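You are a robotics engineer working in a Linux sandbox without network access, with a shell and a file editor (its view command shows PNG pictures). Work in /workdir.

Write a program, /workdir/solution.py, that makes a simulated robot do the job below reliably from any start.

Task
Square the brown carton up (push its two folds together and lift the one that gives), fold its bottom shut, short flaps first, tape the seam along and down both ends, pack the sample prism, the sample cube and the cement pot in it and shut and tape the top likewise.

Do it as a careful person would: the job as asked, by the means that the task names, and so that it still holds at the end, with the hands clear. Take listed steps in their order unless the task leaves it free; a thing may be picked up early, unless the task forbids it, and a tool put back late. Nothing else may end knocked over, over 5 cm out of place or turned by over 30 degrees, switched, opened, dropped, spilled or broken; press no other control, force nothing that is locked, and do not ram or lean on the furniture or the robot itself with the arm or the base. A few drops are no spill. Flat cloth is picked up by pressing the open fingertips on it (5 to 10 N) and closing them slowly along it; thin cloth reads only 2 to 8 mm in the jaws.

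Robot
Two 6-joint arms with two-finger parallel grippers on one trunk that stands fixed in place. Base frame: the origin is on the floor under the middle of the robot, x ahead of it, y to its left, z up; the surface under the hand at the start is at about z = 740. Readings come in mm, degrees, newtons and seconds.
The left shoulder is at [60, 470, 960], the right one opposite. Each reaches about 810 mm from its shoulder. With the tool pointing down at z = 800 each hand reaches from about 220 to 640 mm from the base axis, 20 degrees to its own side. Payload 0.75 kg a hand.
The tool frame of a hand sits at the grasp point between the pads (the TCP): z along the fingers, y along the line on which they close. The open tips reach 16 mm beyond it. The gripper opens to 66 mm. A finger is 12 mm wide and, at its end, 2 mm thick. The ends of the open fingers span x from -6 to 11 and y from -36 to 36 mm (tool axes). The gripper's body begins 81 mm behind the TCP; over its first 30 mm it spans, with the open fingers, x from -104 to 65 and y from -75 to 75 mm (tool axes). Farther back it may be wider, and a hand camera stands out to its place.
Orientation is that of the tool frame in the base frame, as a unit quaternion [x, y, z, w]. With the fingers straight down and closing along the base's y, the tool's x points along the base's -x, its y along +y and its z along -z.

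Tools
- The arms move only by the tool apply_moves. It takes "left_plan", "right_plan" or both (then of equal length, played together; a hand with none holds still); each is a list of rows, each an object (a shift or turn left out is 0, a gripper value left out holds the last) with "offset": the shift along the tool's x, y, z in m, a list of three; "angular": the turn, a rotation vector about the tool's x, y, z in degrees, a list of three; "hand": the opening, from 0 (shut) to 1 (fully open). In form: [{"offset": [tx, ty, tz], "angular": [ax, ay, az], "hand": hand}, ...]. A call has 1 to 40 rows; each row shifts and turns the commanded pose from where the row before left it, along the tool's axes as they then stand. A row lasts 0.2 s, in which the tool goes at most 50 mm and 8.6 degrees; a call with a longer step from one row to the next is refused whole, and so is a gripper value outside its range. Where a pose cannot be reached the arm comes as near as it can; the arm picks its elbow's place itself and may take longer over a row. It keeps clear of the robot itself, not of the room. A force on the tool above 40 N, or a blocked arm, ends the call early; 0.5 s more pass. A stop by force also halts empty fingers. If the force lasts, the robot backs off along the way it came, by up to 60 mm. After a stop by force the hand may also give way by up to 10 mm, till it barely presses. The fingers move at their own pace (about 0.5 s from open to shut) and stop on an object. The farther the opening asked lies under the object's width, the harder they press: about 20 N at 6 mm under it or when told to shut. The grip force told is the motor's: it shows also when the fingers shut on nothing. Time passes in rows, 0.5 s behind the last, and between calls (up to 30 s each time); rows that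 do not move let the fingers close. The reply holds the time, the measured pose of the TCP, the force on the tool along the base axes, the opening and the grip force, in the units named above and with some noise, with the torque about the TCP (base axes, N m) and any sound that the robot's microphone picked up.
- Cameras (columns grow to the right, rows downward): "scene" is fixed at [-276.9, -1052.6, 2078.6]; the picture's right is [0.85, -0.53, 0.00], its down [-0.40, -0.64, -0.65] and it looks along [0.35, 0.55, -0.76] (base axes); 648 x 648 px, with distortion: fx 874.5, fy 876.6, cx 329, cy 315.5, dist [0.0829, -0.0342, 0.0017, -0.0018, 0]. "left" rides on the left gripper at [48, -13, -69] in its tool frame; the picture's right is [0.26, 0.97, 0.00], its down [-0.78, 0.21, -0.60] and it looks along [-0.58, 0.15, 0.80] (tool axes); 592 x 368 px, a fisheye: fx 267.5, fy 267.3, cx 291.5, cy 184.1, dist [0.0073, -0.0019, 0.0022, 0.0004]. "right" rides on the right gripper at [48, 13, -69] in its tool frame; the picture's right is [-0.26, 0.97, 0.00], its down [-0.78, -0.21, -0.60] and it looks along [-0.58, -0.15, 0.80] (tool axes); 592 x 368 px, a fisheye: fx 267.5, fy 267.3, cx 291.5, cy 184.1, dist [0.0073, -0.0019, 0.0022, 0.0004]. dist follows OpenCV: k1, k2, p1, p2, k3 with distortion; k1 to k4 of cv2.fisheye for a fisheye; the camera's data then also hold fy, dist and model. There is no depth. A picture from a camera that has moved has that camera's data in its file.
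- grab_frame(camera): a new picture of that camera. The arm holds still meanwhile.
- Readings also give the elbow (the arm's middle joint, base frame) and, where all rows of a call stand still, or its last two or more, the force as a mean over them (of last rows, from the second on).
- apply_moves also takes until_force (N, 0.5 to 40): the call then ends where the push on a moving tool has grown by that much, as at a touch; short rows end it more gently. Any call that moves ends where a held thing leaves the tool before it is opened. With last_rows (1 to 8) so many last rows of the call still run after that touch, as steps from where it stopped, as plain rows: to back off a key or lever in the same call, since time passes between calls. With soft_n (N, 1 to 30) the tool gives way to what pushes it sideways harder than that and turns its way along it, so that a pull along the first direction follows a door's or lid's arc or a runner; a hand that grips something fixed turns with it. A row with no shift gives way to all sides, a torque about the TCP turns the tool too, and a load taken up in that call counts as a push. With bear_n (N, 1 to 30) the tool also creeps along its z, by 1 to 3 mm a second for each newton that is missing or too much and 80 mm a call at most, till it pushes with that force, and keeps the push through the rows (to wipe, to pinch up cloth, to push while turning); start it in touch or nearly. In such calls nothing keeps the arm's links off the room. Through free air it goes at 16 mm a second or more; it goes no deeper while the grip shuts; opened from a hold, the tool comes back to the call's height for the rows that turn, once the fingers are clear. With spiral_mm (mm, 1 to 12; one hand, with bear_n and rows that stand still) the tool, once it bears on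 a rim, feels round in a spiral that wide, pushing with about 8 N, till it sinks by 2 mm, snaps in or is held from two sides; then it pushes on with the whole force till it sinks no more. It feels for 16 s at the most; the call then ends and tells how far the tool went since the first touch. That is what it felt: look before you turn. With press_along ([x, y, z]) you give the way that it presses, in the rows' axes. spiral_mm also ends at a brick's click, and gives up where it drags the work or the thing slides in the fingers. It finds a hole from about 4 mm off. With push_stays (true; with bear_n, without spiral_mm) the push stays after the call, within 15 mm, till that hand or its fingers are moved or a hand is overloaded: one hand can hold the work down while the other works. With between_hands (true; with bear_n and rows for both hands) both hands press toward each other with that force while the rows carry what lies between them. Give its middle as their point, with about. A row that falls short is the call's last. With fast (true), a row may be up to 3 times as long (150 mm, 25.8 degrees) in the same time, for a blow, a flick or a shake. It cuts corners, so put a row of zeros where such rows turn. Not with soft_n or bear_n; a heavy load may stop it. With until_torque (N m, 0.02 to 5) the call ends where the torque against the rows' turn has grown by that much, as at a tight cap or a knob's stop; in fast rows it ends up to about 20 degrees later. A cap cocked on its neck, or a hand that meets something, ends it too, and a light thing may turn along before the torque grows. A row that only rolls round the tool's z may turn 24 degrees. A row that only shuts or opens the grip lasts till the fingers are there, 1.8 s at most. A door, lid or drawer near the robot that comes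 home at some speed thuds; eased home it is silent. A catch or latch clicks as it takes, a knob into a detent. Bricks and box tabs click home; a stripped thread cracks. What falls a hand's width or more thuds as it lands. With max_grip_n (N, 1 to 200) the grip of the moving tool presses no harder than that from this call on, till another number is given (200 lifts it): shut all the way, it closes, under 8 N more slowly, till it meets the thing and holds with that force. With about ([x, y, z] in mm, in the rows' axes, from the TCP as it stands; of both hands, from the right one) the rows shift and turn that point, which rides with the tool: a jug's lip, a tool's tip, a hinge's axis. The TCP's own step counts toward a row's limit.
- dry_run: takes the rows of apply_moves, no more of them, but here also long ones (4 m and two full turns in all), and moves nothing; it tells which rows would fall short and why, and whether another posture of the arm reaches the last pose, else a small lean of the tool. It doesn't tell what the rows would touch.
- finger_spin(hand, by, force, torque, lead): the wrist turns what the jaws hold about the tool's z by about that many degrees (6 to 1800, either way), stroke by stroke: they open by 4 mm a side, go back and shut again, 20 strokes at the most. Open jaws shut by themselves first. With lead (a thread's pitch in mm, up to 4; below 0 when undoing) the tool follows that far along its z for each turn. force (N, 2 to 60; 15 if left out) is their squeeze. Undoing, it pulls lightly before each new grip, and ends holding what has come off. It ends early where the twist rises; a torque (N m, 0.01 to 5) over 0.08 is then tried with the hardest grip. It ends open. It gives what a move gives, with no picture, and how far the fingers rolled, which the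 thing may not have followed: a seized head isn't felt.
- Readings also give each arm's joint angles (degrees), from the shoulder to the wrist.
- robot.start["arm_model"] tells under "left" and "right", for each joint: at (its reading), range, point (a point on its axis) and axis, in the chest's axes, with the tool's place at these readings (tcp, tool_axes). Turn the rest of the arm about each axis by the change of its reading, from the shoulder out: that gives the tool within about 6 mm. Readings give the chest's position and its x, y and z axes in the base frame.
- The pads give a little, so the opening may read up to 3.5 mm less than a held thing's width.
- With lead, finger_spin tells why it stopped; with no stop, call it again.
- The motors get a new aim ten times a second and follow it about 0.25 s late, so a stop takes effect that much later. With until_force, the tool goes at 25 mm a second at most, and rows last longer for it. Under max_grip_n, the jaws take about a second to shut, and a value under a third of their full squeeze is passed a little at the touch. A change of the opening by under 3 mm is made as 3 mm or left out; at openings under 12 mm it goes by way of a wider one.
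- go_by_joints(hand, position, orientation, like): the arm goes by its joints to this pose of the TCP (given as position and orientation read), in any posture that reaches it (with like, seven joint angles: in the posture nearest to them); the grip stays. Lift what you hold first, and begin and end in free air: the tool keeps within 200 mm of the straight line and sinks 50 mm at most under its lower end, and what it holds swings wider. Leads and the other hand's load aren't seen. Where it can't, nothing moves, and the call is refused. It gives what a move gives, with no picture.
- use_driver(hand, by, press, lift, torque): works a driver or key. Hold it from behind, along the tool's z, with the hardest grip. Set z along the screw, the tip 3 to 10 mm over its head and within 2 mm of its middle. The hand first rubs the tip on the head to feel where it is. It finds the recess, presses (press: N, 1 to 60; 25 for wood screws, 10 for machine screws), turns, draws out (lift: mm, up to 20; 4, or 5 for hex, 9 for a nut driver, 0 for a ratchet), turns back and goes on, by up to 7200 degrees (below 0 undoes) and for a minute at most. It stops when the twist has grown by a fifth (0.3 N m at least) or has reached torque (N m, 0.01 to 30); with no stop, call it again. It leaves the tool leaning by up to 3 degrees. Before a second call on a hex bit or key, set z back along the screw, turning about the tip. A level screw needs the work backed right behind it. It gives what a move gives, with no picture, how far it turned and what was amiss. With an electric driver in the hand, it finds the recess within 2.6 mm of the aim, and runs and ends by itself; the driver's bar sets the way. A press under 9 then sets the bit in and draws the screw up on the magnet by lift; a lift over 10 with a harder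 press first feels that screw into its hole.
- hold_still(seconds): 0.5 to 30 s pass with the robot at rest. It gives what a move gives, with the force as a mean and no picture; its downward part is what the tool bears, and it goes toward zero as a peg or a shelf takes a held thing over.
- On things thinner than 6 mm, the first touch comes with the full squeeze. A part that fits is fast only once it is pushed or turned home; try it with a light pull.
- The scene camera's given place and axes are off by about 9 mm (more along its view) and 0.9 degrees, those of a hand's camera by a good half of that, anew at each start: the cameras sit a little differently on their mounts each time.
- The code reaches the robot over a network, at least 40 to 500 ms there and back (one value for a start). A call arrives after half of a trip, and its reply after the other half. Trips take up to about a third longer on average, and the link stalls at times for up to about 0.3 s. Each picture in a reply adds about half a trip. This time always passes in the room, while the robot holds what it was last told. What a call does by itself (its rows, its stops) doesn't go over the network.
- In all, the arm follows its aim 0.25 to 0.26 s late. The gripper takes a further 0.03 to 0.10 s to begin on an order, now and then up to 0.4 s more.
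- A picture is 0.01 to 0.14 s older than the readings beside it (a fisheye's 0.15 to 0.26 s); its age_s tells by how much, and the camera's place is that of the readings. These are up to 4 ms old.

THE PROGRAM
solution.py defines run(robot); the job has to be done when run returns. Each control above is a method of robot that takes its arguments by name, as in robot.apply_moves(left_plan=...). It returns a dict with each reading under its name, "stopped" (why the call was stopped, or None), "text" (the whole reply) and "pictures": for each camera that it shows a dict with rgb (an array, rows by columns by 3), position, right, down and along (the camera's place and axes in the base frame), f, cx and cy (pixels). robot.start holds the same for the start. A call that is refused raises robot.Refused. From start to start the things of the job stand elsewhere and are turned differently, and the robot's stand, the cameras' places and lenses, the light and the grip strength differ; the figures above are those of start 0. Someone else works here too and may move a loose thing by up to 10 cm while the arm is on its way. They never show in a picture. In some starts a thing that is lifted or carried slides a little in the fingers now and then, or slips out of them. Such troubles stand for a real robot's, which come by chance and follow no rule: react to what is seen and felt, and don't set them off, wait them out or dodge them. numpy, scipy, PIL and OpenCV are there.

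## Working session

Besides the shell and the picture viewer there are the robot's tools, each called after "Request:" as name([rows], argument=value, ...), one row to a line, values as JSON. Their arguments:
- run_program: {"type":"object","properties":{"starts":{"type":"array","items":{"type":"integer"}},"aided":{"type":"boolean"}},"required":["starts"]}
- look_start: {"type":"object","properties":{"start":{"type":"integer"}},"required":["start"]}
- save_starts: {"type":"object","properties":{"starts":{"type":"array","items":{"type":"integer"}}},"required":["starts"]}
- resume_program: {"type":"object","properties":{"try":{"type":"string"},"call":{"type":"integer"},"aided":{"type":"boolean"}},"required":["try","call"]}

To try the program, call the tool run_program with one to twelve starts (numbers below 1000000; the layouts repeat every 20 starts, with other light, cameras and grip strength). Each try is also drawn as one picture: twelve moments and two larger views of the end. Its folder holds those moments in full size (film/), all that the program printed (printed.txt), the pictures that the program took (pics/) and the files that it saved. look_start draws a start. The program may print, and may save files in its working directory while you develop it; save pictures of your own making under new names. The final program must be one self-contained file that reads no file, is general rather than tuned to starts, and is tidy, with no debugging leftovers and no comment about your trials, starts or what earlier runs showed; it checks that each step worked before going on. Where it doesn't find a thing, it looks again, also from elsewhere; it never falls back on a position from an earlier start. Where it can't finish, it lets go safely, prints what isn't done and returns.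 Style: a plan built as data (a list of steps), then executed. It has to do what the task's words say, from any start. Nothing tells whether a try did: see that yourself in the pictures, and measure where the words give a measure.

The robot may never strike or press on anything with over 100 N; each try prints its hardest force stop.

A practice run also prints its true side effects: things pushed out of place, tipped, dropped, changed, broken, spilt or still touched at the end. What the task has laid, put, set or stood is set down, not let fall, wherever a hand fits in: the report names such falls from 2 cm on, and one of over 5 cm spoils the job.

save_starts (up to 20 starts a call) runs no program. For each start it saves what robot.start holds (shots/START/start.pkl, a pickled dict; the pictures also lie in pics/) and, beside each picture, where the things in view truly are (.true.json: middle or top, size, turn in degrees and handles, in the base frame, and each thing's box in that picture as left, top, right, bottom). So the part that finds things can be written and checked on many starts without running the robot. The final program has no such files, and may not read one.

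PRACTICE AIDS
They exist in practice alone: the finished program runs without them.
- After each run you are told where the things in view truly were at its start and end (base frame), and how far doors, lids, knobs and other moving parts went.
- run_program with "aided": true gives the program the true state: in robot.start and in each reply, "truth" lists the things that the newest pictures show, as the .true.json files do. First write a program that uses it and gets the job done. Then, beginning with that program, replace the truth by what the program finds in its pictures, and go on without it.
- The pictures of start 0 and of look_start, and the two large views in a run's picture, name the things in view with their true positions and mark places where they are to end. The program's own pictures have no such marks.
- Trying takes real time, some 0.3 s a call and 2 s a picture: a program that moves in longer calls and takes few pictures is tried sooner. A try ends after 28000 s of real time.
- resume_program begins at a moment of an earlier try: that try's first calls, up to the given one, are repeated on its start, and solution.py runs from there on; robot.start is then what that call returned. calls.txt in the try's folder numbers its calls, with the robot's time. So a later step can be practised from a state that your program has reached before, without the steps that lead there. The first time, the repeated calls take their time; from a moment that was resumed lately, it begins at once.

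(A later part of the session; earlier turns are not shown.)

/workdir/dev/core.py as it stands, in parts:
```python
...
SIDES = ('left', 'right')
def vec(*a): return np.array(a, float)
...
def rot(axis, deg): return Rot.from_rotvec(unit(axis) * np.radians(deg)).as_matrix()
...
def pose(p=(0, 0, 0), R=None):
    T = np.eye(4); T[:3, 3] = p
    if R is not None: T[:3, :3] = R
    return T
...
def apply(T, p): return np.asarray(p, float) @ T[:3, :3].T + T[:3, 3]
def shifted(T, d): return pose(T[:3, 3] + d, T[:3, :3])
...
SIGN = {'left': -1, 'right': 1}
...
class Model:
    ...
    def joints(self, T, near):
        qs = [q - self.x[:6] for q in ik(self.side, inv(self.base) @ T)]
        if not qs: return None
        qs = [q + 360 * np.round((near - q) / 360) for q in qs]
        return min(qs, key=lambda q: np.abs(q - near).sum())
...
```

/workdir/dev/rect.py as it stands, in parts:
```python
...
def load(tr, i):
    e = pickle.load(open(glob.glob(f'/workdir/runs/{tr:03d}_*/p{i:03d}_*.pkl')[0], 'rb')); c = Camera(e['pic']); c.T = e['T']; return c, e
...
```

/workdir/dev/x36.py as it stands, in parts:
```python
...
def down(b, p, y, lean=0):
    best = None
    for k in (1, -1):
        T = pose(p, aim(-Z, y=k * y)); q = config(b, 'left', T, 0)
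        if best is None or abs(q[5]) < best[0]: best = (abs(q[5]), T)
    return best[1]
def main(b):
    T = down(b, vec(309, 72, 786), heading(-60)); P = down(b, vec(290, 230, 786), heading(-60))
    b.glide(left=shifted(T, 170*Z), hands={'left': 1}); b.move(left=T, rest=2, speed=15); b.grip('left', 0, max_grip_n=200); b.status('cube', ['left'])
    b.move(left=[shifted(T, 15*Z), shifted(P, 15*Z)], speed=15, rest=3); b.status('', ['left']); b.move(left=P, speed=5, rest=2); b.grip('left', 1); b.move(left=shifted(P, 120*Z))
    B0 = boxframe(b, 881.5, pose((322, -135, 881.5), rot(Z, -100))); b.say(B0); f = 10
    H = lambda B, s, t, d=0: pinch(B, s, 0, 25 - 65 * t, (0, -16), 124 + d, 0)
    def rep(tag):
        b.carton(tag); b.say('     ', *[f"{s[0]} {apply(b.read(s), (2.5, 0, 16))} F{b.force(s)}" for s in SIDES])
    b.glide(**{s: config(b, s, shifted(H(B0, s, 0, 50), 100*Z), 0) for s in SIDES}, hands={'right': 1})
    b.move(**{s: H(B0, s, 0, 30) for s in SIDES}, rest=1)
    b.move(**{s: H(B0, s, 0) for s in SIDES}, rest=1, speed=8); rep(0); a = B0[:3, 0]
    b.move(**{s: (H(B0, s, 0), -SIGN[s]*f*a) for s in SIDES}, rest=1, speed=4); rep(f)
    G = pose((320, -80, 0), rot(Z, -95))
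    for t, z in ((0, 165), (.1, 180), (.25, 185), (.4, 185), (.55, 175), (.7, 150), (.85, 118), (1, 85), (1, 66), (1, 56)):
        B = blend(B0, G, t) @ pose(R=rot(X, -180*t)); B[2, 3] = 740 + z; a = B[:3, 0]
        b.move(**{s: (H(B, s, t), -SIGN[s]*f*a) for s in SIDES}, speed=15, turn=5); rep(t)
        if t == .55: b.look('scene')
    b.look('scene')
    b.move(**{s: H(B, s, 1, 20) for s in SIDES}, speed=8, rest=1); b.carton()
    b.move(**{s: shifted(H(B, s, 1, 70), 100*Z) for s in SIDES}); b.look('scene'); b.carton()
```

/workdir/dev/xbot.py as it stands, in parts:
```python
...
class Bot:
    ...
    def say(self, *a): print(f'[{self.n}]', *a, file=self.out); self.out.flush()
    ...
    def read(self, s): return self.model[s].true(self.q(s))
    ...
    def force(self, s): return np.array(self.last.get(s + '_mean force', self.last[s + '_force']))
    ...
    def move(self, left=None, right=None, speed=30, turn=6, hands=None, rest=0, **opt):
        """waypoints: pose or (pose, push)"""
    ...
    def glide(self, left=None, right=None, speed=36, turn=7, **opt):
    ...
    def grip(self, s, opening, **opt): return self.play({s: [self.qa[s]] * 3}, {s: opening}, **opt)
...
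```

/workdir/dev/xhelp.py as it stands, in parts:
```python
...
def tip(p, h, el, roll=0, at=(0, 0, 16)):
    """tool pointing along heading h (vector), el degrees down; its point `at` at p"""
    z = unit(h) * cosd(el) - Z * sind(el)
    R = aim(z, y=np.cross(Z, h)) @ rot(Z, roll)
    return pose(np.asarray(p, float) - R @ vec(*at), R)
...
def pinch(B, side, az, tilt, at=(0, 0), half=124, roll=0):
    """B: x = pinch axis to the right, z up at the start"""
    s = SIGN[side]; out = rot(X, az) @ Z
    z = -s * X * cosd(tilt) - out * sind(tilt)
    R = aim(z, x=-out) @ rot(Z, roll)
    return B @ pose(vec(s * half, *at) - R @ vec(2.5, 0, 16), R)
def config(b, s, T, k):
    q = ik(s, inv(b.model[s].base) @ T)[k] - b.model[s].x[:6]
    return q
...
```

```bash
cd /workdir; dev/lg | cut -c1-150; python3 dev/show.py 51 c4 x0.7
```

```text
[221] cube L p[310  72 787] e[0.7 0.2 1.4] F[-0.1  0.7  4.3] w50
[222]  L p[290 231 798] e[-0.4  1.3 -3. ] F[ 2.2 -2.7 -5.1] w50
[226] [[  -0.2    1.     0.   321.6]
 [  -1.    -0.2    0.  -133.1]
 [   0.     0.     1.   881.5]
 [   0.     0.     0.     1. ]]
[229] 0  carton 237 -116 881 yaw -99.0 tilt 90 walls 87.9  bot LRFB 92 93 90 90 top 1? 0 1 -1
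[229]       l [342.7  -8.9 865.5] F[-2.8  3.5  1.1] r [ 299.5 -257.3  865.1] F[-2.6 -1.   2.1]
[230] 10  carton 237 -118 881 yaw -98.0 tilt 90 walls 87.9  bot LRFB 92 93 90 90 top 1? 0 1 0
[230]       l [344.4 -10.1 866.6] F[ 0.4 15.2  0.3] r [ 301.6 -257.   864.4] F[ -4.2 -13.    1.4]
[231] 0  carton 237 -118 881 yaw -98.0 tilt 90 walls 87.9  bot LRFB 92 93 90 90 top 1? 0 1 0
[231]       l [345.1 -10.5 887.1] F[ 5.1  9.6 -2.8] r [ 300.2 -256.6  885.1] F[ -3.1 -11.7  -3.2]
[232] 0.1  carton 238 -113 881 yaw -98.0 tilt 90 walls 87.9  bot LRFB 92 93 90 90 top 1? 0 1 0
[232]       l [337.2  -4.1 905.3] F[-2.1 16.1  1.2] r [ 296.6 -250.   904.6] F[ -5.4 -11.7   1.3]
[233] 0.25  carton 234 -107 911 yaw -96.0 tilt 100 walls 87.9  bot LRFB 92 93 90 90 top 1? 0 1 -1
[233]       l [331.1   3.3 918.1] F[3.1 7.8 3. ] r [ 294.3 -241.7  915. ] F[ -0.9 -10.1   1.5]
[234] 0.4  carton 234 -102 928 yaw -95.0 tilt 108 walls 87.9  bot LRFB 92 93 90 90 top 1? 0 1 0
[234]       l [321.1  11.  921.6] F[ 5.2  5.6 -2. ] r [ 290.7 -233.8  920.4] F[ 1.2 -9.   1.4]
[235] 0.55  carton 242 -91 932 yaw -98.0 tilt 110 walls 87.9  bot LRFB 92 93 90 90 top 1? 0 1 1
[235]       l [322.3  21.  918.6] F[ 3.8  8.1 -3.2] r [ 291.8 -226.5  916.5] F[  0.4 -11.   -2.2]
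[237] 0.7  carton 248 -86 923 yaw -96.0 tilt 108 walls 87.9  bot LRFB 92 92 90 90 top 1? 0 1 9
[237]       l [324.7  29.8 902.2] F[ 3.3  7.4 -2. ] r [ 297.1 -219.7  900.8] F[  0.6 -12.2  -0.8]
[238] 0.85  carton 216 -78 881 yaw -94.0 tilt 90 walls 87.9  bot LRFB 92 92 90 90 top 1? 0 1 1
[238]       l [325.2  37.  868.7] F[ 0.5 12.1 -3.9] r [ 302.  -214.7  869.6] F[ -2.5 -13.6  -4. ]
[239] 1  carton 217 -71 881 yaw -93.0 tilt 90 walls 87.9  bot LRFB 92 92 90 90 top 1? 0 1 1
[239]       l [333.1  45.7 841.9] F[-1.6 16.6  1.3] r [ 309.8 -207.2  838.8] F[ -4.5 -15.    1.1]
[240] 1  carton 219 -70 881 yaw -93.0 tilt 90 walls 87.9  bot LRFB 92 92 90 90 top 1? 0 0 1
[240]       l [333.4  45.6 823.5] F[-0.6 16.4  3.7] r [ 310.6 -206.   825.3] F[ -5.4 -19.4  11.1]
[241] 1  carton 227 -71 881 yaw -93.0 tilt 90 walls 87.9  bot LRFB 92 92 90 90 top 1? 1 -4 7
[241]       l [342.1  45.4 823.6] F[-0.9 21.5 14. ] r [ 318.6 -207.1  824.5] F[ -4.9 -25.4  25.8]
[243]   carton 220 -71 881 yaw -93.0 tilt 90 walls 87.9  bot LRFB 92 92 90 90 top 1? 1 0 7?
[245]   carton 220 -71 881 yaw -93.0 tilt 90 walls 87.9  bot LRFB 92 92 90 90 top 1? 1 0 7?
```

View /workdir/tmp/s.png

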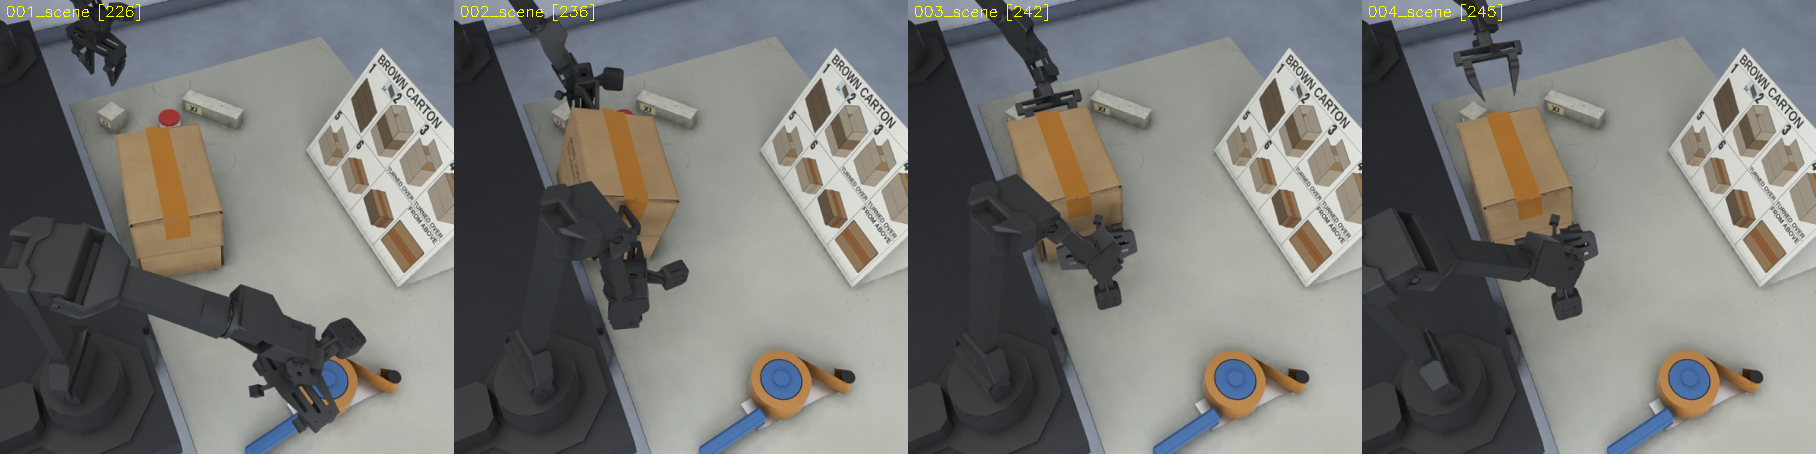

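```bash
cd /workdir; cut -c1-150 runs/030_start14/log.txt | head -40; python3 - <<'E'
import pickle, numpy as np
L=pickle.load(open('runs/051_start14/log.pkl','rb'))
for e in L:
    if 229<=e['n']<=235: r=e['r']; print(e['n'], r['clock'], r['left_width'], r['right_width'], r['left_moment'], r['right_moment'], r['left_gripper_force'])
E
```

```text
[33] 0  carton 402 -172 742 yaw -90.0 tilt 0 walls 81.3  bot LRFB 0 0 0 0 top 0 0 0 0
[33]       l [409.  -60.5 859.4] F[-3.   6.4  4.1] r [ 404.4 -321.4  859.5] F[ 1.5 -1.5  0.5] [402.0, -307.0, 827.0] [402.0, -63.0, 828.0]
[34] 3  carton 402 -173 742 yaw -90.0 tilt 0 walls 81.3  bot LRFB 0 0 0 0 top 0 0 0 0
[34]       l [409.2 -61.2 859.4] F[-2.8 10.8  6.2] r [ 404.2 -320.9  859.1] F[ 0.2 -5.4  1.3] [402.0, -307.0, 827.0] [402.0, -63.0, 828.0]
[35] 6  carton 399 -187 742 yaw -90.0 tilt 0 walls 89.7  bot LRFB 0 0 0 0 top 0 0 0 0
[35]       l [406.6 -63.4 859.3] F[-1.9  9.   2.9] r [ 400.6 -313.1  858.1] F[ 1.4 -6.   1.5] [399.0, -309.0, 829.0] [399.0, -65.0, 829.0]
[36] 10  carton 399 -187 742 yaw -90.0 tilt 0 walls 89.8  bot LRFB 0 0 0 0 top 0 0 0 0
[36]       l [407.6 -63.5 859.4] F[ 0.  15.5  3.6] r [ 400.7 -313.1  857.8] F[  0.8 -12.1   0.4] [399.0, -309.0, 829.0] [400.0, -65.0, 829.0]
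[37]   carton 398 -187 781 yaw -90.0 tilt 3 walls 85.9  bot LRFB 0 0 0 0 top 0 0 0 0
[37]       l [406.6 -64.8 892.7] F[ 3.2  7.9 -5.7] r [ 402.5 -314.3  904.7] F[  2.8 -11.3  -2.6] [400.0, -310.0, 875.0] [398.0, -67.0, 862.0]
[38]   carton 355 -171 831 yaw -87.0 tilt 23 walls 84.8  bot LRFB 0 0 0 0 top 0 0 0 0
[38]       l [401.5 -49.3 929.7] F[ 1.4  8.8 -4.5] r [ 408.2 -298.8  943.8] F[  1.7 -11.4  -1.9] [396.0, -294.0, 917.0] [382.0, -51.0, 904.0]
[39]   carton 319 -150 867 yaw -87.0 tilt 46 walls 85.7  bot LRFB 0 0 0 0 top 0 0 0 0
[39]       l [402.6 -28.1 941.7] F[ 3.   7.6 -4.5] r [ 407.9 -277.3  950.6] F[  1.1 -13.1  -2.4] [387.0, -273.0, 931.0] [375.0, -30.0, 925.0]
[40]   carton 294 -128 896 yaw -87.0 tilt 68 walls 85.5  bot LRFB 0 0 0 0 top 0 0 0 0
[40]       l [400.9  -6.7 930.5] F[ 1.3  9.  -2.7] r [ 406.8 -256.1  943.9] F[ -2.5 -13.2   0.9] [380.0, -251.0, 934.0] [369.0, -8.0, 925.0]
[41]   carton 282 -107 920 yaw -87.0 tilt 89 walls 86.0  bot LRFB 0 0 0 0 top 0 0 0 0
[41]       l [395.1  14.8 918.1] F[-0.4 12.4  1.1] r [ 403.5 -235.   916.2] F[ -3.3 -13.3  -0.2] [375.0, -230.0, 917.0] [363.0, 13.0, 925.0]
[42]   carton 281 -107 898 yaw -87.0 tilt 90 walls 86.7  bot LRFB 0 0 0 0 top 0 0 0 0
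[42]       l [394.9  15.1 893. ] F[-1.5 11.7  2. ] r [ 401.5 -234.8  895.1] F[ -2.2 -13.3   0.7] [374.0, -230.0, 896.0] [363.0, 13.0, 901.0]
[43]   carton 281 -107 885 yaw -88.0 tilt 90 walls 87.0  bot LRFB 0 0 0 0 top 0 0 0 0
[43]       l [394.7  15.5 879.3] F[-1.5 12.9  0.3] r [ 400.2 -234.2  882.9] F[ -1.6 -12.7   0.9] [373.0, -230.0, 884.0] [363.0, 14.0, 887.0]
[45]   carton 277 -104 881 yaw -87.0 tilt 90 walls 85.8  bot LRFB 0 0 0 0 top 0 0 0 0
[47]   carton 277 -104 881 yaw -87.0 tilt 90 walls 85.8  bot LRFB 0 0 0 0 top 0 0 0 0
[47] {'brown carton': ([277.0, -104.0, 881.0], True), 'back wall': ([450.0, -108.0, 881.0], True), 'right wall': ([370.0, -228.0, 881.0], True), 'left
229 387.6 65.6 65.6 [-0.01, 0.06, -0.17] [0.11, 0.02, 0.08] 0.1
230 389.0 65.6 65.6 [0.04, 0.02, -0.06] [-0.2, 0.02, 0.1] 0.1
231 390.0 65.6 65.6 [-0.04, 0.09, -0.26] [0.11, 0.03, 0.19] 0.0
232 391.5 65.6 65.6 [0.07, -0.1, 0.04] [-0.12, -0.07, -0.14] 0.0
233 393.4 65.6 65.8 [0.13, -0.25, 0.2] [-0.14, -0.22, -0.01] 0.1
234 395.2 65.6 65.6 [0.02, -0.19, 0.05] [-0.35, -0.01, 0.0] 0.0
235 397.2 65.8 65.6 [-0.33, -0.11, -0.1] [-0.1, -0.13, 0.04] 0.1
```

```bash
cd /workdir; cat > dev/x37.py <<'E'
START = 14
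def main(b):
    B0 = pose((322, -133, 881.5), rot(Z, -98.5)); a = B0[:3, 0]
    for az, tilt, f, z in ((0, 25, 10, -16), (0, 25, 16, -16), (0, 10, 10, -16), (0, 0, 10, 0), (60, 15, 10, 0), (0, 25, 10, 0)):
        H = lambda s, d=0: pinch(B0, s, az, tilt, (0, z), 124 + d, 0)
        b.move(**{s: H(s, 10) for s in SIDES}, rest=1, speed=8)
        b.move(**{s: (H(s), -SIGN[s]*f*a) for s in SIDES}, rest=2, speed=4)
        b.say(az, tilt, f, *[f"{s[0]} {apply(b.read(s), (2.5, 0, 16))} F{b.force(s)}" for s in SIDES])
        for h in (15, 30):
            b.move(**{s: (shifted(H(s), h*Z), -SIGN[s]*f*a) for s in SIDES}, rest=2, speed=8)
            b.say('   ', *[f"{s[0]} {apply(b.read(s), (2.5, 0, 16))} F{b.force(s)}" for s in SIDES], b.truth['brown carton']['centre'], b.truth['brown carton']['tilt'])
        b.move(**{s: (H(s), -SIGN[s]*f*a) for s in SIDES}, rest=2, speed=8)
        b.move(**{s: H(s, 10) for s in SIDES}, rest=1, speed=8)
E
dev/go x37.py 51 229
```

```text
runs/051_start14 call 229
Traceback (most recent call last):
  File "<string>", line 275, in run
  File "<string>", line 366, in main
  File "<string>", line 224, in move
  File "<string>", line 175, in solve
RuntimeError: right cannot reach [ 299.9 -281.   877.4] z [ 0.1  1.  -0.1] q [   0.7   29.   147.4   91.8   85.3 -175.9]
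```

Request:
resume_program(try="runs/051_start14", call=229, aided=true)

```text
start 14: the program ran to its end; ended at 416 s after 18 calls; force stops 0; side effects: none; picture: runs/052_start14/film.png
truly, at the start (base frame, mm): brown carton middle [400.0, -165.0, 742.0], turned -90.0 degrees; sample prism middle [536.0, 168.0, 760.0], turned -50.0 degrees; brown carton inside top [350.0, -165.0, 828.0], turned -90.0 degrees; sample cube middle [318.0, 72.0, 765.0], turned -53.0 degrees; cement pot middle [417.0, 162.0, 763.0], turned 175.0 degrees; brown carton back wall middle [400.0, -335.0, 752.0], turned to 178.0 degrees (shut 90.0, open 0.0); brown carton right wall middle [400.0, -370.0, 745.0], turned to 2.0 degrees (shut 90.0, open 0.0); brown carton back top flap middle [499.0, -335.0, 752.0], turned to 0.0 degrees (shut 90.0, open 0.0); brown carton back bottom flap middle [301.0, -335.0, 752.0], turned to 0.0 degrees (shut 90.0, open 0.0); brown carton right top flap middle [495.0, -370.0, 745.0], turned to -0.0 degrees (shut 90.0, open 0.0); brown carton right bottom flap middle [305.0, -370.0, 745.0], turned to -0.0 degrees (shut 90.0, open 0.0); brown carton left wall middle [400.0, -130.0, 749.0], turned to 2.0 degrees (shut 90.0, open 0.0); brown carton front top flap middle [499.0, -165.0, 742.0], turned to 0.0 degrees (shut 90.0, open 0.0); brown carton front bottom flap middle [301.0, -165.0, 742.0], turned to 0.0 degrees (shut 90.0, open 0.0); brown carton left top flap middle [495.0, -130.0, 749.0], turned to 0.0 degrees (shut 90.0, open 0.0); brown carton left bottom flap middle [305.0, -130.0, 749.0], turned to 0.0 degrees (shut 90.0, open 0.0)
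truly, at the end (base frame, mm): brown carton middle [238.0, -121.0, 881.0], turned -97.0 degrees; sample prism middle [536.0, 168.0, 760.0], turned -50.0 degrees; brown carton inside top [324.0, -131.0, 931.0], turned -97.0 degrees; sample cube middle [289.0, 231.0, 765.0], turned -60.0 degrees; cement pot middle [417.0, 162.0, 763.0], turned 175.0 degrees; brown carton right wall middle [309.0, -255.0, 881.0], turned to 87.9 degrees (shut 90.0, open 0.0); brown carton left wall middle [339.0, -13.0, 881.0], turned to 87.9 degrees (shut 90.0, open 0.0); brown carton right top flap middle [309.0, -255.0, 787.0], turned to -0.0 degrees (shut 90.0, open 0.0); brown carton left top flap middle [339.0, -14.0, 787.0], turned to 1.0 degrees (shut 90.0, open 0.0); brown carton right bottom flap middle [316.0, -213.0, 931.0], turned to 93.0 degrees (shut 90.0, open 0.0); brown carton left bottom flap middle [332.0, -56.0, 931.0], turned to 92.4 degrees (shut 90.0, open 0.0); brown carton back bottom flap middle [367.0, -143.0, 937.0], turned to 90.2 degrees (shut 90.0, open 0.0); brown carton front bottom flap middle [281.0, -126.0, 937.0], turned to 90.1 degrees (shut 90.0, open 0.0); brown carton back wall middle [410.0, -148.0, 881.0], turned to 92.1 degrees (shut 90.0, open 0.0); brown carton front top flap middle [238.0, -121.0, 783.0], turned to 0.3 degrees (shut 90.0, open 0.0); brown carton back top flap middle [409.0, -148.0, 783.0], turned to 0.5 degrees (shut 90.0, open 0.0)
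truly, parts that move: brown carton back wall turns from 90 (shut) to 0 (open) degrees: 178 at the start, 92.1 to 178 on the way, 92.1 at the end; brown carton right wall turns from 90 (shut) to 0 (open) degrees: 2 at the start, 2 to 87.9 on the way, 87.9 at the end; brown carton back top flap turns from 90 (shut) to 0 (open) degrees: 0 at the start, -1 to 0.5 on the way, 0.5 at the end; brown carton back bottom flap turns from 90 (shut) to 0 (open) degrees: 0 at the start, 0 to 90.4 on the way, 90.2 at the end; brown carton right top flap turns from 90 (shut) to 0 (open) degrees: -0 at the start, -0 to -0 on the way, -0 at the end; brown carton right bottom flap turns from 90 (shut) to 0 (open) degrees: -0 at the start, -0 to 93.2 on the way, 93 at the end; brown carton left wall turns from 90 (shut) to 0 (open) degrees: 2 at the start, 2 to 87.9 on the way, 87.9 at the end; brown carton front top flap turns from 90 (shut) to 0 (open) degrees: 0 at the start, 0 to 1.8 on the way, 0.3 at the end
main
    b.move(**{s: H(s, 10) for s in SIDES}, rest=1, speed=8)
    ~~~~~~^^^^^^^^^^^^^^^^^^^^^^^^^^^^^^^^^^^^^^^^^^^^^^^^^
  File "solution.py", line 224, in move
    q = self.solve(s, blend(cur[s][0], nx[s][0], t), Q[s][-1])
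  File "solution.py", line 175, in solve
    if q is None or margin(q) < 0.5: raise RuntimeError(f'{s} cannot reach {T[:3,3]} z {T[:3,2]} q {q}')
                                     ^^^^^^^^^^^^^^^^^^^^^^^^^^^^^^^^^^^^^^^^^^^^^^^^^^^^^^^^^^^^^^^^^^^
RuntimeError: right cannot reach [ 299.9 -281.   877.4] z [ 0.1  1.  -0.1] q [   0.7   29.   147.4   91.8   85.3 -175.9]
```

```bash
cd /workdir; dev/lg | cut -c1-150
```

```text
[231] 0 25 10 l [340.  -10.  865.6] F[-1.  15.5  1.6] r [ 305.2 -258.4  863.5] F[ -3.9 -14.    1.2]
[232]     l [339.5  -9.6 876. ] F[ 2.8 12.1 -3.2] r [ 304.8 -258.1  877.9] F[ -2.4 -13.3  -3.1] [236.0, -120.0, 881.0] 90
[233]     l [339.6  -9.6 894.1] F[ 2.  12.4 -2.6] r [ 304.8 -257.9  893.7] F[ -1.9 -12.5  -3.3] [236.0, -120.0, 881.0] 90
[237] 0 25 16 l [340.9 -11.2 866.8] F[ 0.1 22.9  1.6] r [ 306.2 -259.6  864.7] F[ -5.5 -21.9   1.6]
[238]     l [340.4 -10.5 875.8] F[ 3.2 19.4 -2.9] r [ 307.6 -259.1  877.6] F[ -2.4 -19.9  -3.8] [236.0, -120.0, 881.0] 90
[239]     l [340.7 -10.7 893.5] F[ 3.2 19.7 -2.9] r [ 306.2 -258.7  893.2] F[ -3.4 -20.2  -3.5] [235.0, -120.0, 881.0] 90
[243] 0 10 10 l [336.  -12.3 866.8] F[-1.3 14.1  2.8] r [ 304.1 -258.3  865.6] F[ -3.6 -12.9   2.4]
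[244]     l [337.8 -11.5 872.9] F[ 3.9 10.2 -4.4] r [ 305.4 -257.9  877.4] F[  0.  -11.9  -4.4] [242.0, -121.0, 891.0] 90
[245]     l [338.6 -11.6 892.2] F[ 4.7  9.7 -4.3] r [ 306.3 -257.5  892.7] F[  0.3 -12.5  -4.7] [242.0, -121.0, 908.0] 90
[247] Traceback (most recent call last):
  File "solution.py", line 275, in run
    try: main(b)
         ~~~~^^^
  File "solution.py", line 366, in main
    b.move(**{s: H(s, 10) for s in SIDES}, rest=1, speed=8)
    ~~~~~~^^^^^^^^^^^^^^^^^^^^^^^^^^^^^^^^^^^^^^^^^^^^^^^^^
  File "solution.py", line 224, in move
    q = self.solve(s, blend(cur[s][0], nx[s][0], t), Q[s][-1])
  File "solution.py", line 175, in solve
    if q is None or margin(q) < 0.5: raise RuntimeError(f'{s} cannot reach {T[:3,3]} z {T[:3,2]} q {q}')
                                     ^^^^^^^^^^^^^^^^^^^^^^^^^^^^^^^^^^^^^^^^^^^^^^^^^^^^^^^^^^^^^^^^^^^
RuntimeError: right cannot reach [ 299.9 -281.   877.4] z [ 0.1  1.  -0.1] q [   0.7   29.   147.4   91.8   85.3 -175.9]
```

```bash
cd /workdir; cat > dev/x37.py <<'E'
START = 14
def main(b):
    B0 = pose((323, -134, 881.5), rot(Z, -98)); a = B0[:3, 0]
    for az, tilt, f, z, roll, w in ((0, 10, 10, -16, 25, 1), (0, 25, 10, -16, 25, 1), (0, 18, 10, -16, 25, 1), (0, 25, 10, 10, 25, 1), (0, 40, 10, 0, 25, 1), (0, 25, 10, 0, 90, 1), (0, -20, 10, 10, 90, 1), (0, 0, 10, 0, 90, 1), (0, 10, 10, 0, 170, 1), (0, 25, 10, 0, 170, 1), (0, 40, 10, 0, 170, 1), (0, 25, 10, 0, 170, 0), (0, 25, 10, 0, 90, 0), (0, 25, 10, 0, 25, 0)):
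        H = lambda s, d=0: pinch(B0, s, az, tilt, (0, z), 124 + d, roll * SIGN[s])
        b.move(**{s: H(s, 22) for s in SIDES}, rest=1, speed=8, hands={s: w for s in SIDES})
        b.move(**{s: (H(s), -SIGN[s]*f*a) for s in SIDES}, rest=2, speed=4)
        b.move(**{s: (shifted(H(s), 25*Z), -SIGN[s]*f*a) for s in SIDES}, rest=2, speed=8)
        p = [apply(b.read(s), (2.5, 0, 16)) for s in SIDES]
        b.say((az, tilt, z, roll, w), round((p[1] - p[0]) @ a, 1), *[f"F{b.force(s)}" for s in SIDES], b.truth['brown carton']['centre'], b.truth['brown carton']['tilt'])
        b.move(**{s: (H(s), -SIGN[s]*f*a) for s in SIDES}, rest=2, speed=8)
        b.move(**{s: H(s, 22) for s in SIDES}, rest=1, speed=8)
E
dev/go x37.py 51 229
```

```text
runs/051_start14 call 229
```

Request:
resume_program(try="runs/051_start14", call=229, aided=true)

```text
start 14: the program ran to its end; ended at 530 s after 70 calls; force stops 0; side effects: none; picture: runs/053_start14/film.png
truly, at the start (base frame, mm): brown carton middle [400.0, -165.0, 742.0], turned -90.0 degrees; sample prism middle [536.0, 168.0, 760.0], turned -50.0 degrees; brown carton inside top [350.0, -165.0, 828.0], turned -90.0 degrees; sample cube middle [318.0, 72.0, 765.0], turned -53.0 degrees; cement pot middle [417.0, 162.0, 763.0], turned 175.0 degrees; brown carton back wall middle [400.0, -335.0, 752.0], turned to 178.0 degrees (shut 90.0, open 0.0); brown carton right wall middle [400.0, -370.0, 745.0], turned to 2.0 degrees (shut 90.0, open 0.0); brown carton back top flap middle [499.0, -335.0, 752.0], turned to 0.0 degrees (shut 90.0, open 0.0); brown carton back bottom flap middle [301.0, -335.0, 752.0], turned to 0.0 degrees (shut 90.0, open 0.0); brown carton right top flap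 middle [495.0, -370.0, 745.0], turned to -0.0 degrees (shut 90.0, open 0.0); brown carton right bottom flap middle [305.0, -370.0, 745.0], turned to -0.0 degrees (shut 90.0, open 0.0); brown carton left wall middle [400.0, -130.0, 749.0], turned to 2.0 degrees (shut 90.0, open 0.0); brown carton front top flap middle [499.0, -165.0, 742.0], turned to 0.0 degrees (shut 90.0, open 0.0); brown carton front bottom flap middle [301.0, -165.0, 742.0], turned to 0.0 degrees (shut 90.0, open 0.0); brown carton left top flap middle [495.0, -130.0, 749.0], turned to 0.0 degrees (shut 90.0, open 0.0); brown carton left bottom flap middle [305.0, -130.0, 749.0], turned to 0.0 degrees (shut 90.0, open 0.0)
truly, at the end (base frame, mm): brown carton middle [248.0, -128.0, 881.0], turned -94.0 degrees; sample prism middle [536.0, 168.0, 760.0], turned -50.0 degrees; brown carton inside top [334.0, -134.0, 931.0], turned -94.0 degrees; sample cube middle [289.0, 231.0, 765.0], turned -60.0 degrees; cement pot middle [417.0, 162.0, 763.0], turned 175.0 degrees; brown carton right wall middle [325.0, -259.0, 881.0], turned to 87.8 degrees (shut 90.0, open 0.0); brown carton left wall middle [343.0, -16.0, 881.0], turned to 87.8 degrees (shut 90.0, open 0.0); brown carton right bottom flap middle [329.0, -216.0, 931.0], turned to 92.4 degrees (shut 90.0, open 0.0); brown carton left bottom flap middle [338.0, -59.0, 932.0], turned to 91.9 degrees (shut 90.0, open 0.0); brown carton right top flap middle [325.0, -259.0, 787.0], turned to -0.0 degrees (shut 90.0, open 0.0); brown carton left top flap middle [343.0, -16.0, 787.0], turned to 0.9 degrees (shut 90.0, open 0.0); brown carton front bottom flap middle [291.0, -131.0, 937.0], turned to 89.9 degrees (shut 90.0, open 0.0); brown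 carton back bottom flap middle [377.0, -144.0, 937.0], turned to 89.6 degrees (shut 90.0, open 0.0); brown carton back wall middle [420.0, -147.0, 881.0], turned to 92.2 degrees (shut 90.0, open 0.0); brown carton front top flap middle [248.0, -128.0, 783.0], turned to 0.9 degrees (shut 90.0, open 0.0); brown carton back top flap middle [419.0, -147.0, 783.0], turned to 1.1 degrees (shut 90.0, open 0.0)
truly, parts that move: brown carton back wall turns from 90 (shut) to 0 (open) degrees: 178 at the start, 92.1 to 178 on the way, 92.2 at the end; brown carton right wall turns from 90 (shut) to 0 (open) degrees: 2 at the start, 2 to 87.9 on the way, 87.8 at the end; brown carton back top flap turns from 90 (shut) to 0 (open) degrees: 0 at the start, -1 to 3.5 on the way, 1.1 at the end; brown carton back bottom flap turns from 90 (shut) to 0 (open) degrees: 0 at the start, 0 to 90.4 on the way, 89.6 at the end; brown carton right top flap turns from 90 (shut) to 0 (open) degrees: -0 at the start, -0 to -0 on the way, -0 at the end; brown carton right bottom flap turns from 90 (shut) to 0 (open) degrees: -0 at the start, -0 to 93.2 on the way, 92.4 at the end; brown carton left wall turns from 90 (shut) to 0 (open) degrees: 2 at the start, 2 to 87.9 on the way, 87.8 at the end; brown carton front top flap turns from 90 (shut) to 0 (open) degrees: 0 at the start, -2.7 to 1.8 on the way, 0.9 at the end
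```

```bash
cd /workdir; dev/lg | cut -c1-150
```

```text
[232] (0, 10, -16, 25, 1) 253.4 F[ 4.5 11.8 -4.6] F[  0.9 -15.5  -4.2] [246.0, -122.0, 902.0] 90
[237] (0, 25, -16, 25, 1) 262.5 F[ 2.4 18.1 -3. ] F[ -2.8 -18.   -3.7] [239.0, -121.0, 881.0] 90
[242] (0, 18, -16, 25, 1) 257.9 F[ 4.3 14.6 -3.2] F[ -0.1 -15.9  -3.4] [239.0, -121.0, 881.0] 90
[247] (0, 25, 10, 25, 1) 262.6 F[ 2.7 17.9 -2.7] F[ -3.1 -19.1  -3.4] [242.0, -121.0, 881.0] 90
[252] (0, 40, 0, 25, 1) 269.5 F[ 3.6 20.4 -3.1] F[ -3.6 -20.6  -3.6] [244.0, -118.0, 881.0] 90
[257] (0, 25, 0, 90, 1) 276.2 F[ 2.9 20.6 -3.2] F[ -3.7 -21.2  -3.1] [247.0, -118.0, 882.0] 90
[262] (0, -20, 10, 90, 1) 269.6 F[ 5.9 17.4 -5.5] F[ -1.3 -20.7  -5.1] [256.0, -119.0, 903.0] 90
[267] (0, 0, 0, 90, 1) 246.8 F[ 2.7  8.4 -2.5] F[  1.1 -10.7  -6.2] [251.0, -124.0, 906.0] 90
[272] (0, 10, 0, 170, 1) 250.0 F[ 4.   8.9 -3.9] F[  1.6 -12.1  -4.5] [257.0, -124.0, 901.0] 89
[277] (0, 25, 0, 170, 1) 254.9 F[ 1.8 12.5 -3. ] F[ -1.6 -13.2  -3.1] [246.0, -126.0, 881.0] 90
[282] (0, 40, 0, 170, 1) 258.9 F[ 1.8 14.6 -3. ] F[ -1.3 -15.5  -2.9] [246.0, -124.0, 881.0] 90
[287] (0, 25, 0, 170, 0) 251.6 F[ 3.  12.8 -3.3] F[ -2.  -14.1  -3.1] [246.0, -126.0, 881.0] 90
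[292] (0, 25, 0, 90, 0) 247.5 F[ 1.4 10.5 -3.1] F[ -2.1 -10.6  -4.1] [249.0, -126.0, 881.0] 90
[297] (0, 25, 0, 25, 0) 249.9 F[ 1.7 11.8 -2.8] F[ -1.4 -12.8  -2.9] [248.0, -128.0, 881.0] 90
```

```bash
cd /workdir
python3 - <<'E'
s=open('dev/x36.py').read()
i=s.index("    T = down(b, vec(309"); j=s.index("    B0 = boxframe")
s=s[:i]+s[j:]
s=s.replace("25 - 65 * t, (0, -16), 124 + d, 0)","6 - 16 * t, (0, -18), 124 + d, 180)")
s=s.replace("    b.glide(**{s: config(b, s, shifted(H(B0, s, 0, 50), 100*Z), 0) for s in SIDES}, hands={'right': 1})\n","    for s in SIDES: b.joints(s, config(b, s, shifted(H(B0, s, 0, 60), 120*Z), 1))\n    b.grip('right', 1)\n")
s=s.replace("shifted(H(B, s, 1, 70), 100*Z)","shifted(H(B, s, 1, 50), 120*Z)")
open('dev/x36.py','w').write(s)
E
dev/go x36.py 51 225
```

```text
runs/051_start14 call 225
Traceback (most recent call last):
  File "<string>", line 275, in run
  File "<string>", line 381, in main
  File "<string>", line 224, in move
  File "<string>", line 175, in solve
RuntimeError: right cannot reach [ 291.4 -308.5  886.7] z [ 0.2  1.  -0.1] q [  -6.6   25.2  150.3  -94.3  -82.3 -175. ]
```

```bash
cd /workdir; sed -i 's/124 + d, 180)/124 + d, 180 + 18 * (s == "right"))/' dev/x36.py; dev/go x36.py 51 225
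```

```text
runs/051_start14 call 225
```

Request:
resume_program(try="runs/051_start14", call=225, aided=true)

```text
start 14: the program ran to its end; ended at 411 s after 22 calls; force stops 0; side effects: none; picture: runs/054_start14/film.png
truly, at the start (base frame, mm): brown carton middle [400.0, -165.0, 742.0], turned -90.0 degrees; sample prism middle [536.0, 168.0, 760.0], turned -50.0 degrees; brown carton inside top [350.0, -165.0, 828.0], turned -90.0 degrees; sample cube middle [318.0, 72.0, 765.0], turned -53.0 degrees; cement pot middle [417.0, 162.0, 763.0], turned 175.0 degrees; brown carton back wall middle [400.0, -335.0, 752.0], turned to 178.0 degrees (shut 90.0, open 0.0); brown carton right wall middle [400.0, -370.0, 745.0], turned to 2.0 degrees (shut 90.0, open 0.0); brown carton back top flap middle [499.0, -335.0, 752.0], turned to 0.0 degrees (shut 90.0, open 0.0); brown carton back bottom flap middle [301.0, -335.0, 752.0], turned to 0.0 degrees (shut 90.0, open 0.0); brown carton right top flap middle [495.0, -370.0, 745.0], turned to -0.0 degrees (shut 90.0, open 0.0); brown carton right bottom flap middle [305.0, -370.0, 745.0], turned to -0.0 degrees (shut 90.0, open 0.0); brown carton left wall middle [400.0, -130.0, 749.0], turned to 2.0 degrees (shut 90.0, open 0.0); brown carton front top flap middle [499.0, -165.0, 742.0], turned to 0.0 degrees (shut 90.0, open 0.0); brown carton front bottom flap middle [301.0, -165.0, 742.0], turned to 0.0 degrees (shut 90.0, open 0.0); brown carton left top flap middle [495.0, -130.0, 749.0], turned to 0.0 degrees (shut 90.0, open 0.0); brown carton left bottom flap middle [305.0, -130.0, 749.0], turned to 0.0 degrees (shut 90.0, open 0.0)
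truly, at the end (base frame, mm): brown carton middle [341.0, -80.0, 915.0], turned -98.0 degrees; sample prism middle [536.0, 168.0, 760.0], turned -50.0 degrees; sample cube middle [289.0, 231.0, 765.0], turned -60.0 degrees; brown carton right wall middle [324.0, -203.0, 828.0], turned to 87.9 degrees (shut 90.0, open 0.0); brown carton left wall middle [356.0, 38.0, 828.0], turned to 87.9 degrees (shut 90.0, open 0.0); brown carton left top flap middle [262.0, 50.0, 828.0], turned to 1.2 degrees (shut 90.0, open 0.0); brown carton right top flap middle [230.0, -191.0, 829.0], turned to -0.0 degrees (shut 90.0, open 0.0); brown carton right bottom flap middle [381.0, -167.0, 827.0], turned to 90.9 degrees (shut 90.0, open 0.0); brown carton left bottom flap middle [402.0, -11.0, 830.0], turned to 90.4 degrees (shut 90.0, open 0.0); brown carton front top flap middle [243.0, -67.0, 914.0], turned to 1.3 degrees (shut 90.0, open 0.0); brown carton front bottom flap middle [396.0, -87.0, 872.0], turned to 90.1 degrees (shut 90.0, open 0.0); brown carton back bottom flap middle [395.0, -93.0, 785.0], turned to 90.2 degrees (shut 90.0, open 0.0); brown carton back wall middle [340.0, -85.0, 742.0], turned to 92.1 degrees (shut 90.0, open 0.0); brown carton back top flap middle [242.0, -73.0, 742.0], turned to 0.4 degrees (shut 90.0, open 0.0); blue tape gun middle [424.0, -607.0, 769.0], turned 10.0 degrees
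truly, parts that move: brown carton back wall turns from 90 (shut) to 0 (open) degrees: 178 at the start, 92.1 to 178 on the way, 92.1 at the end; brown carton right wall turns from 90 (shut) to 0 (open) degrees: 2 at the start, 2 to 87.9 on the way, 87.9 at the end; brown carton back top flap turns from 90 (shut) to 0 (open) degrees: 0 at the start, -2.6 to 0.9 on the way, 0.4 at the end; brown carton back bottom flap turns from 90 (shut) to 0 (open) degrees: 0 at the start, 0 to 90.4 on the way, 90.2 at the end; brown carton right top flap turns from 90 (shut) to 0 (open) degrees: -0 at the start, -0 to -0 on the way, -0 at the end; brown carton right bottom flap turns from 90 (shut) to 0 (open) degrees: -0 at the start, -0 to 93.2 on the way, 90.9 at the end; brown carton left wall turns from 90 (shut) to 0 (open) degrees: 2 at the start, 2 to 88 on the way, 87.9 at the end; brown carton front top flap turns from 90 (shut) to 0 (open) degrees: 0 at the start, 0 to 1.8 on the way, 1.3 at the end
```

```bash
cd /workdir; dev/lg | cut -c1-150; python3 dev/show.py 54 c4 x0.7
```

```text
[226] [[  -0.2    1.     0.   321.6]
 [  -1.    -0.2    0.  -133.1]
 [   0.     0.     1.   881.5]
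 [   0.     0.     0.     1. ]]
[231] 0  carton 237 -116 881 yaw -100.0 tilt 90 walls 87.9  bot LRFB 92 93 90 90 top 1 0 1 0
[231]       l [343.1 -10.8 863. ] F[-2.6  3.8  2.2] r [ 298.5 -256.6  861.6] F[-2.1 -1.7  3.6]
[232] 10  carton 238 -117 881 yaw -99.0 tilt 90 walls 87.9  bot LRFB 92 93 90 90 top 1 0 0 0
[232]       l [343.5 -11.1 863.5] F[ 1.2 15.8  1.1] r [ 300.4 -256.7  861.7] F[ -3.1 -14.9  -1.6]
[233] 0  carton 239 -117 902 yaw -98.0 tilt 90 walls 87.9  bot LRFB 92 93 90 90 top 1 0 0 0
[233]       l [342.6 -11.2 881.8] F[ 4.8  9.9 -5.2] r [ 303.3 -256.6  885. ] F[  0.  -12.   -3.8]
[234] 0.1  carton 241 -114 945 yaw -97.0 tilt 108 walls 87.9  bot LRFB 92 93 90 90 top 1 0 0 0
[234]       l [333.2  -5.3 898.8] F[ 4.8  8.2 -6.1] r [ 298.1 -250.4  903.8] F[ -0.2 -11.3  -3.8]
[235] 0.25  carton 263 -111 985 yaw -96.0 tilt 134 walls 87.9  bot LRFB 92 92 90 90 top 1 0 1 0
[235]       l [326.6   2.8 911.5] F[ 3.9  7.4 -3. ] r [ 293.6 -242.5  912.4] F[  0.5 -10.   -2.5]
[236] 0.4  carton 297 -108 1006 yaw -97.0 tilt 161 walls 87.9  bot LRFB 91 92 90 90 top 1 0 1 0
[236]       l [322.3  11.7 921.5] F[ 4.1  8.  -2.4] r [ 288.1 -232.5  917.4] F[  0.2 -10.1  -6. ]
[237] 0.55  carton 323 -104 1005 yaw -97.0 tilt 178 walls 87.9  bot LRFB 90 91 90 90 top 1 0 1 -1
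[237]       l [321.1  20.2 920.3] F[ 4.8  6.8 -2.8] r [ 292.7 -226.1  914.9] F[  1.7 -10.   -7.3]
[239] 0.7  carton 324 -94 997 yaw -99.0 tilt 177 walls 87.9  bot LRFB 90 91 90 90 top 1 0 1 0
[239]       l [322.   27.5 904.5] F[ 2.6  8.7 -1.1] r [ 299.3 -221.1  899.9] F[  0.4 -12.6   0.7]
[240] 0.85  carton 342 -81 971 yaw -100.0 tilt 175 walls 87.9  bot LRFB 90 91 90 90 top 1 0 1 0
[240]       l [326.1  36.  873.2] F[-1.6 11.   1.6] r [ 308.  -214.8  873.3] F[  0.6 -13.1   1.3]
[241] 1  carton 371 -72 938 yaw -97.0 tilt 164 walls 87.9  bot LRFB 90 91 90 90 top 5 0 1 -2
[241]       l [330.9  43.3 841.3] F[-1.7 14.3  1.4] r [ 316.7 -207.7  842.9] F[ -0.7 -13.7   0.6]
[242] 1  carton 359 -76 929 yaw -98.0 tilt 172 walls 87.9  bot LRFB 90 90 90 90 top 7 0 1 0
[242]       l [330.9  42.3 827.7] F[-2.9 13.8  6.2] r [ 315.8 -207.1  825.2] F[ -2.1 -12.7   3.3]
[243] 1  carton 349 -76 923 yaw -98.0 tilt 177 walls 87.9  bot LRFB 90 90 90 90 top 6 0 1 0
[243]       l [329.8  42.1 818.2] F[-3.5 13.5  5.1] r [ 315.7 -206.7  816.1] F[ -1.  -12.6   1.6]
[245]   carton 341 -80 915 yaw -98.0 tilt 180 walls 87.9  bot LRFB 90 90? 90 90 top 1 0 1 0
[247]   carton 341 -80 915 yaw -98.0 tilt 180 walls 87.9  bot LRFB 90 90? 90 90 top 1 0 1 0
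```

View /workdir/tmp/s.png

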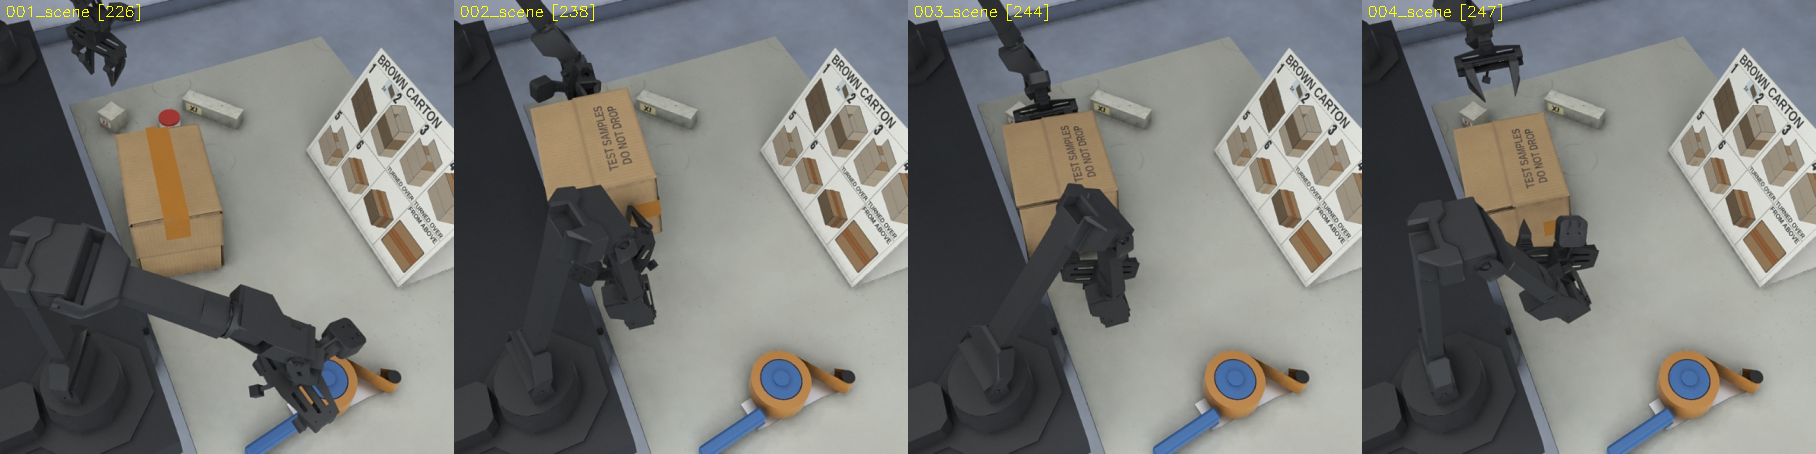

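```bash
cd /workdir; python3 - <<'E'
s=open('dev/x36.py').read()
s=s.replace("""    H = lambda B, s, t, d=0: pinch(B, s, 0, 6 - 16 * t, (0, -18), 124 + d, 180 + 18 * (s == "right"))\n""","""    def H(B, s, t, d=0):
        if s == 'left': return pinch(B, s, 0, 6 - 16 * t, (0, -18), 124 + d, 180)
        return tip(apply(B, (124 + d, 0, -18)), -B[:3, 0], 8, roll=25, at=(2.5, 0, 16))
""")
s=s.replace("    for s in SIDES: b.joints(s, config(b, s, shifted(H(B0, s, 0, 60), 120*Z), 1))\n    b.grip('right', 1)\n","    b.joints('left', config(b, 'left', shifted(H(B0, 'left', 0, 60), 120*Z), 1)); b.glide(right=config(b, 'right', shifted(H(B0, 'right', 0, 60), 120*Z), 0), hands={'right': 0})\n")
open('dev/x36.py','w').write(s)
E
dev/go x36.py 51 225
```

```text
runs/051_start14 call 225
```

Request:
resume_program(try="runs/051_start14", call=225, aided=true)

```text
start 14: the program ran to its end; ended at 410 s after 21 calls; force stops 0; side effects: none; picture: runs/055_start14/film.png
truly, at the start (base frame, mm): brown carton middle [400.0, -165.0, 742.0], turned -90.0 degrees; sample prism middle [536.0, 168.0, 760.0], turned -50.0 degrees; brown carton inside top [350.0, -165.0, 828.0], turned -90.0 degrees; sample cube middle [318.0, 72.0, 765.0], turned -53.0 degrees; cement pot middle [417.0, 162.0, 763.0], turned 175.0 degrees; brown carton back wall middle [400.0, -335.0, 752.0], turned to 178.0 degrees (shut 90.0, open 0.0); brown carton right wall middle [400.0, -370.0, 745.0], turned to 2.0 degrees (shut 90.0, open 0.0); brown carton back top flap middle [499.0, -335.0, 752.0], turned to 0.0 degrees (shut 90.0, open 0.0); brown carton back bottom flap middle [301.0, -335.0, 752.0], turned to 0.0 degrees (shut 90.0, open 0.0); brown carton right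 top flap middle [495.0, -370.0, 745.0], turned to -0.0 degrees (shut 90.0, open 0.0); brown carton right bottom flap middle [305.0, -370.0, 745.0], turned to -0.0 degrees (shut 90.0, open 0.0); brown carton left wall middle [400.0, -130.0, 749.0], turned to 2.0 degrees (shut 90.0, open 0.0); brown carton front top flap middle [499.0, -165.0, 742.0], turned to 0.0 degrees (shut 90.0, open 0.0); brown carton front bottom flap middle [301.0, -165.0, 742.0], turned to 0.0 degrees (shut 90.0, open 0.0); brown carton left top flap middle [495.0, -130.0, 749.0], turned to 0.0 degrees (shut 90.0, open 0.0); brown carton left bottom flap middle [305.0, -130.0, 749.0], turned to 0.0 degrees (shut 90.0, open 0.0)
truly, at the end (base frame, mm): brown carton middle [349.0, -84.0, 915.0], turned -99.0 degrees; sample prism middle [536.0, 168.0, 760.0], turned -50.0 degrees; sample cube middle [289.0, 231.0, 765.0], turned -60.0 degrees; cement pot middle [416.0, 138.0, 767.0], turned 100.0 degrees; brown carton right wall middle [330.0, -208.0, 828.0], turned to 87.9 degrees (shut 90.0, open 0.0); brown carton right top flap middle [237.0, -194.0, 829.0], turned to -0.0 degrees (shut 90.0, open 0.0); brown carton right bottom flap middle [387.0, -173.0, 827.0], turned to 91.0 degrees (shut 90.0, open 0.0); brown carton front top flap middle [252.0, -70.0, 915.0], turned to 0.9 degrees (shut 90.0, open 0.0); brown carton front bottom flap middle [404.0, -93.0, 872.0], turned to 90.1 degrees (shut 90.0, open 0.0); brown carton back bottom flap middle [403.0, -99.0, 785.0], turned to 90.2 degrees (shut 90.0, open 0.0); brown carton back wall middle [348.0, -90.0, 742.0], turned to 92.1 degrees (shut 90.0, open 0.0); brown carton back top flap middle [251.0, -75.0, 743.0], turned to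 1.2 degrees (shut 90.0, open 0.0); blue tape gun middle [424.0, -607.0, 769.0], turned 10.0 degrees
truly, parts that move: brown carton back wall turns from 90 (shut) to 0 (open) degrees: 178 at the start, 92.1 to 178 on the way, 92.1 at the end; brown carton right wall turns from 90 (shut) to 0 (open) degrees: 2 at the start, 2 to 87.9 on the way, 87.9 at the end; brown carton back top flap turns from 90 (shut) to 0 (open) degrees: 0 at the start, -1 to 1.9 on the way, 1.2 at the end; brown carton back bottom flap turns from 90 (shut) to 0 (open) degrees: 0 at the start, 0 to 90.4 on the way, 90.2 at the end; brown carton right top flap turns from 90 (shut) to 0 (open) degrees: -0 at the start, -0 to -0 on the way, -0 at the end; brown carton right bottom flap turns from 90 (shut) to 0 (open) degrees: -0 at the start, -0 to 93.2 on the way, 91 at the end; brown carton left wall turns from 90 (shut) to 0 (open) degrees: 2 at the start, 2 to 2 on the way, 2 at the end; brown carton front top flap turns from 90 (shut) to 0 (open) degrees: 0 at the start, 0 to 1.8 on the way, 0.9 at the end
```

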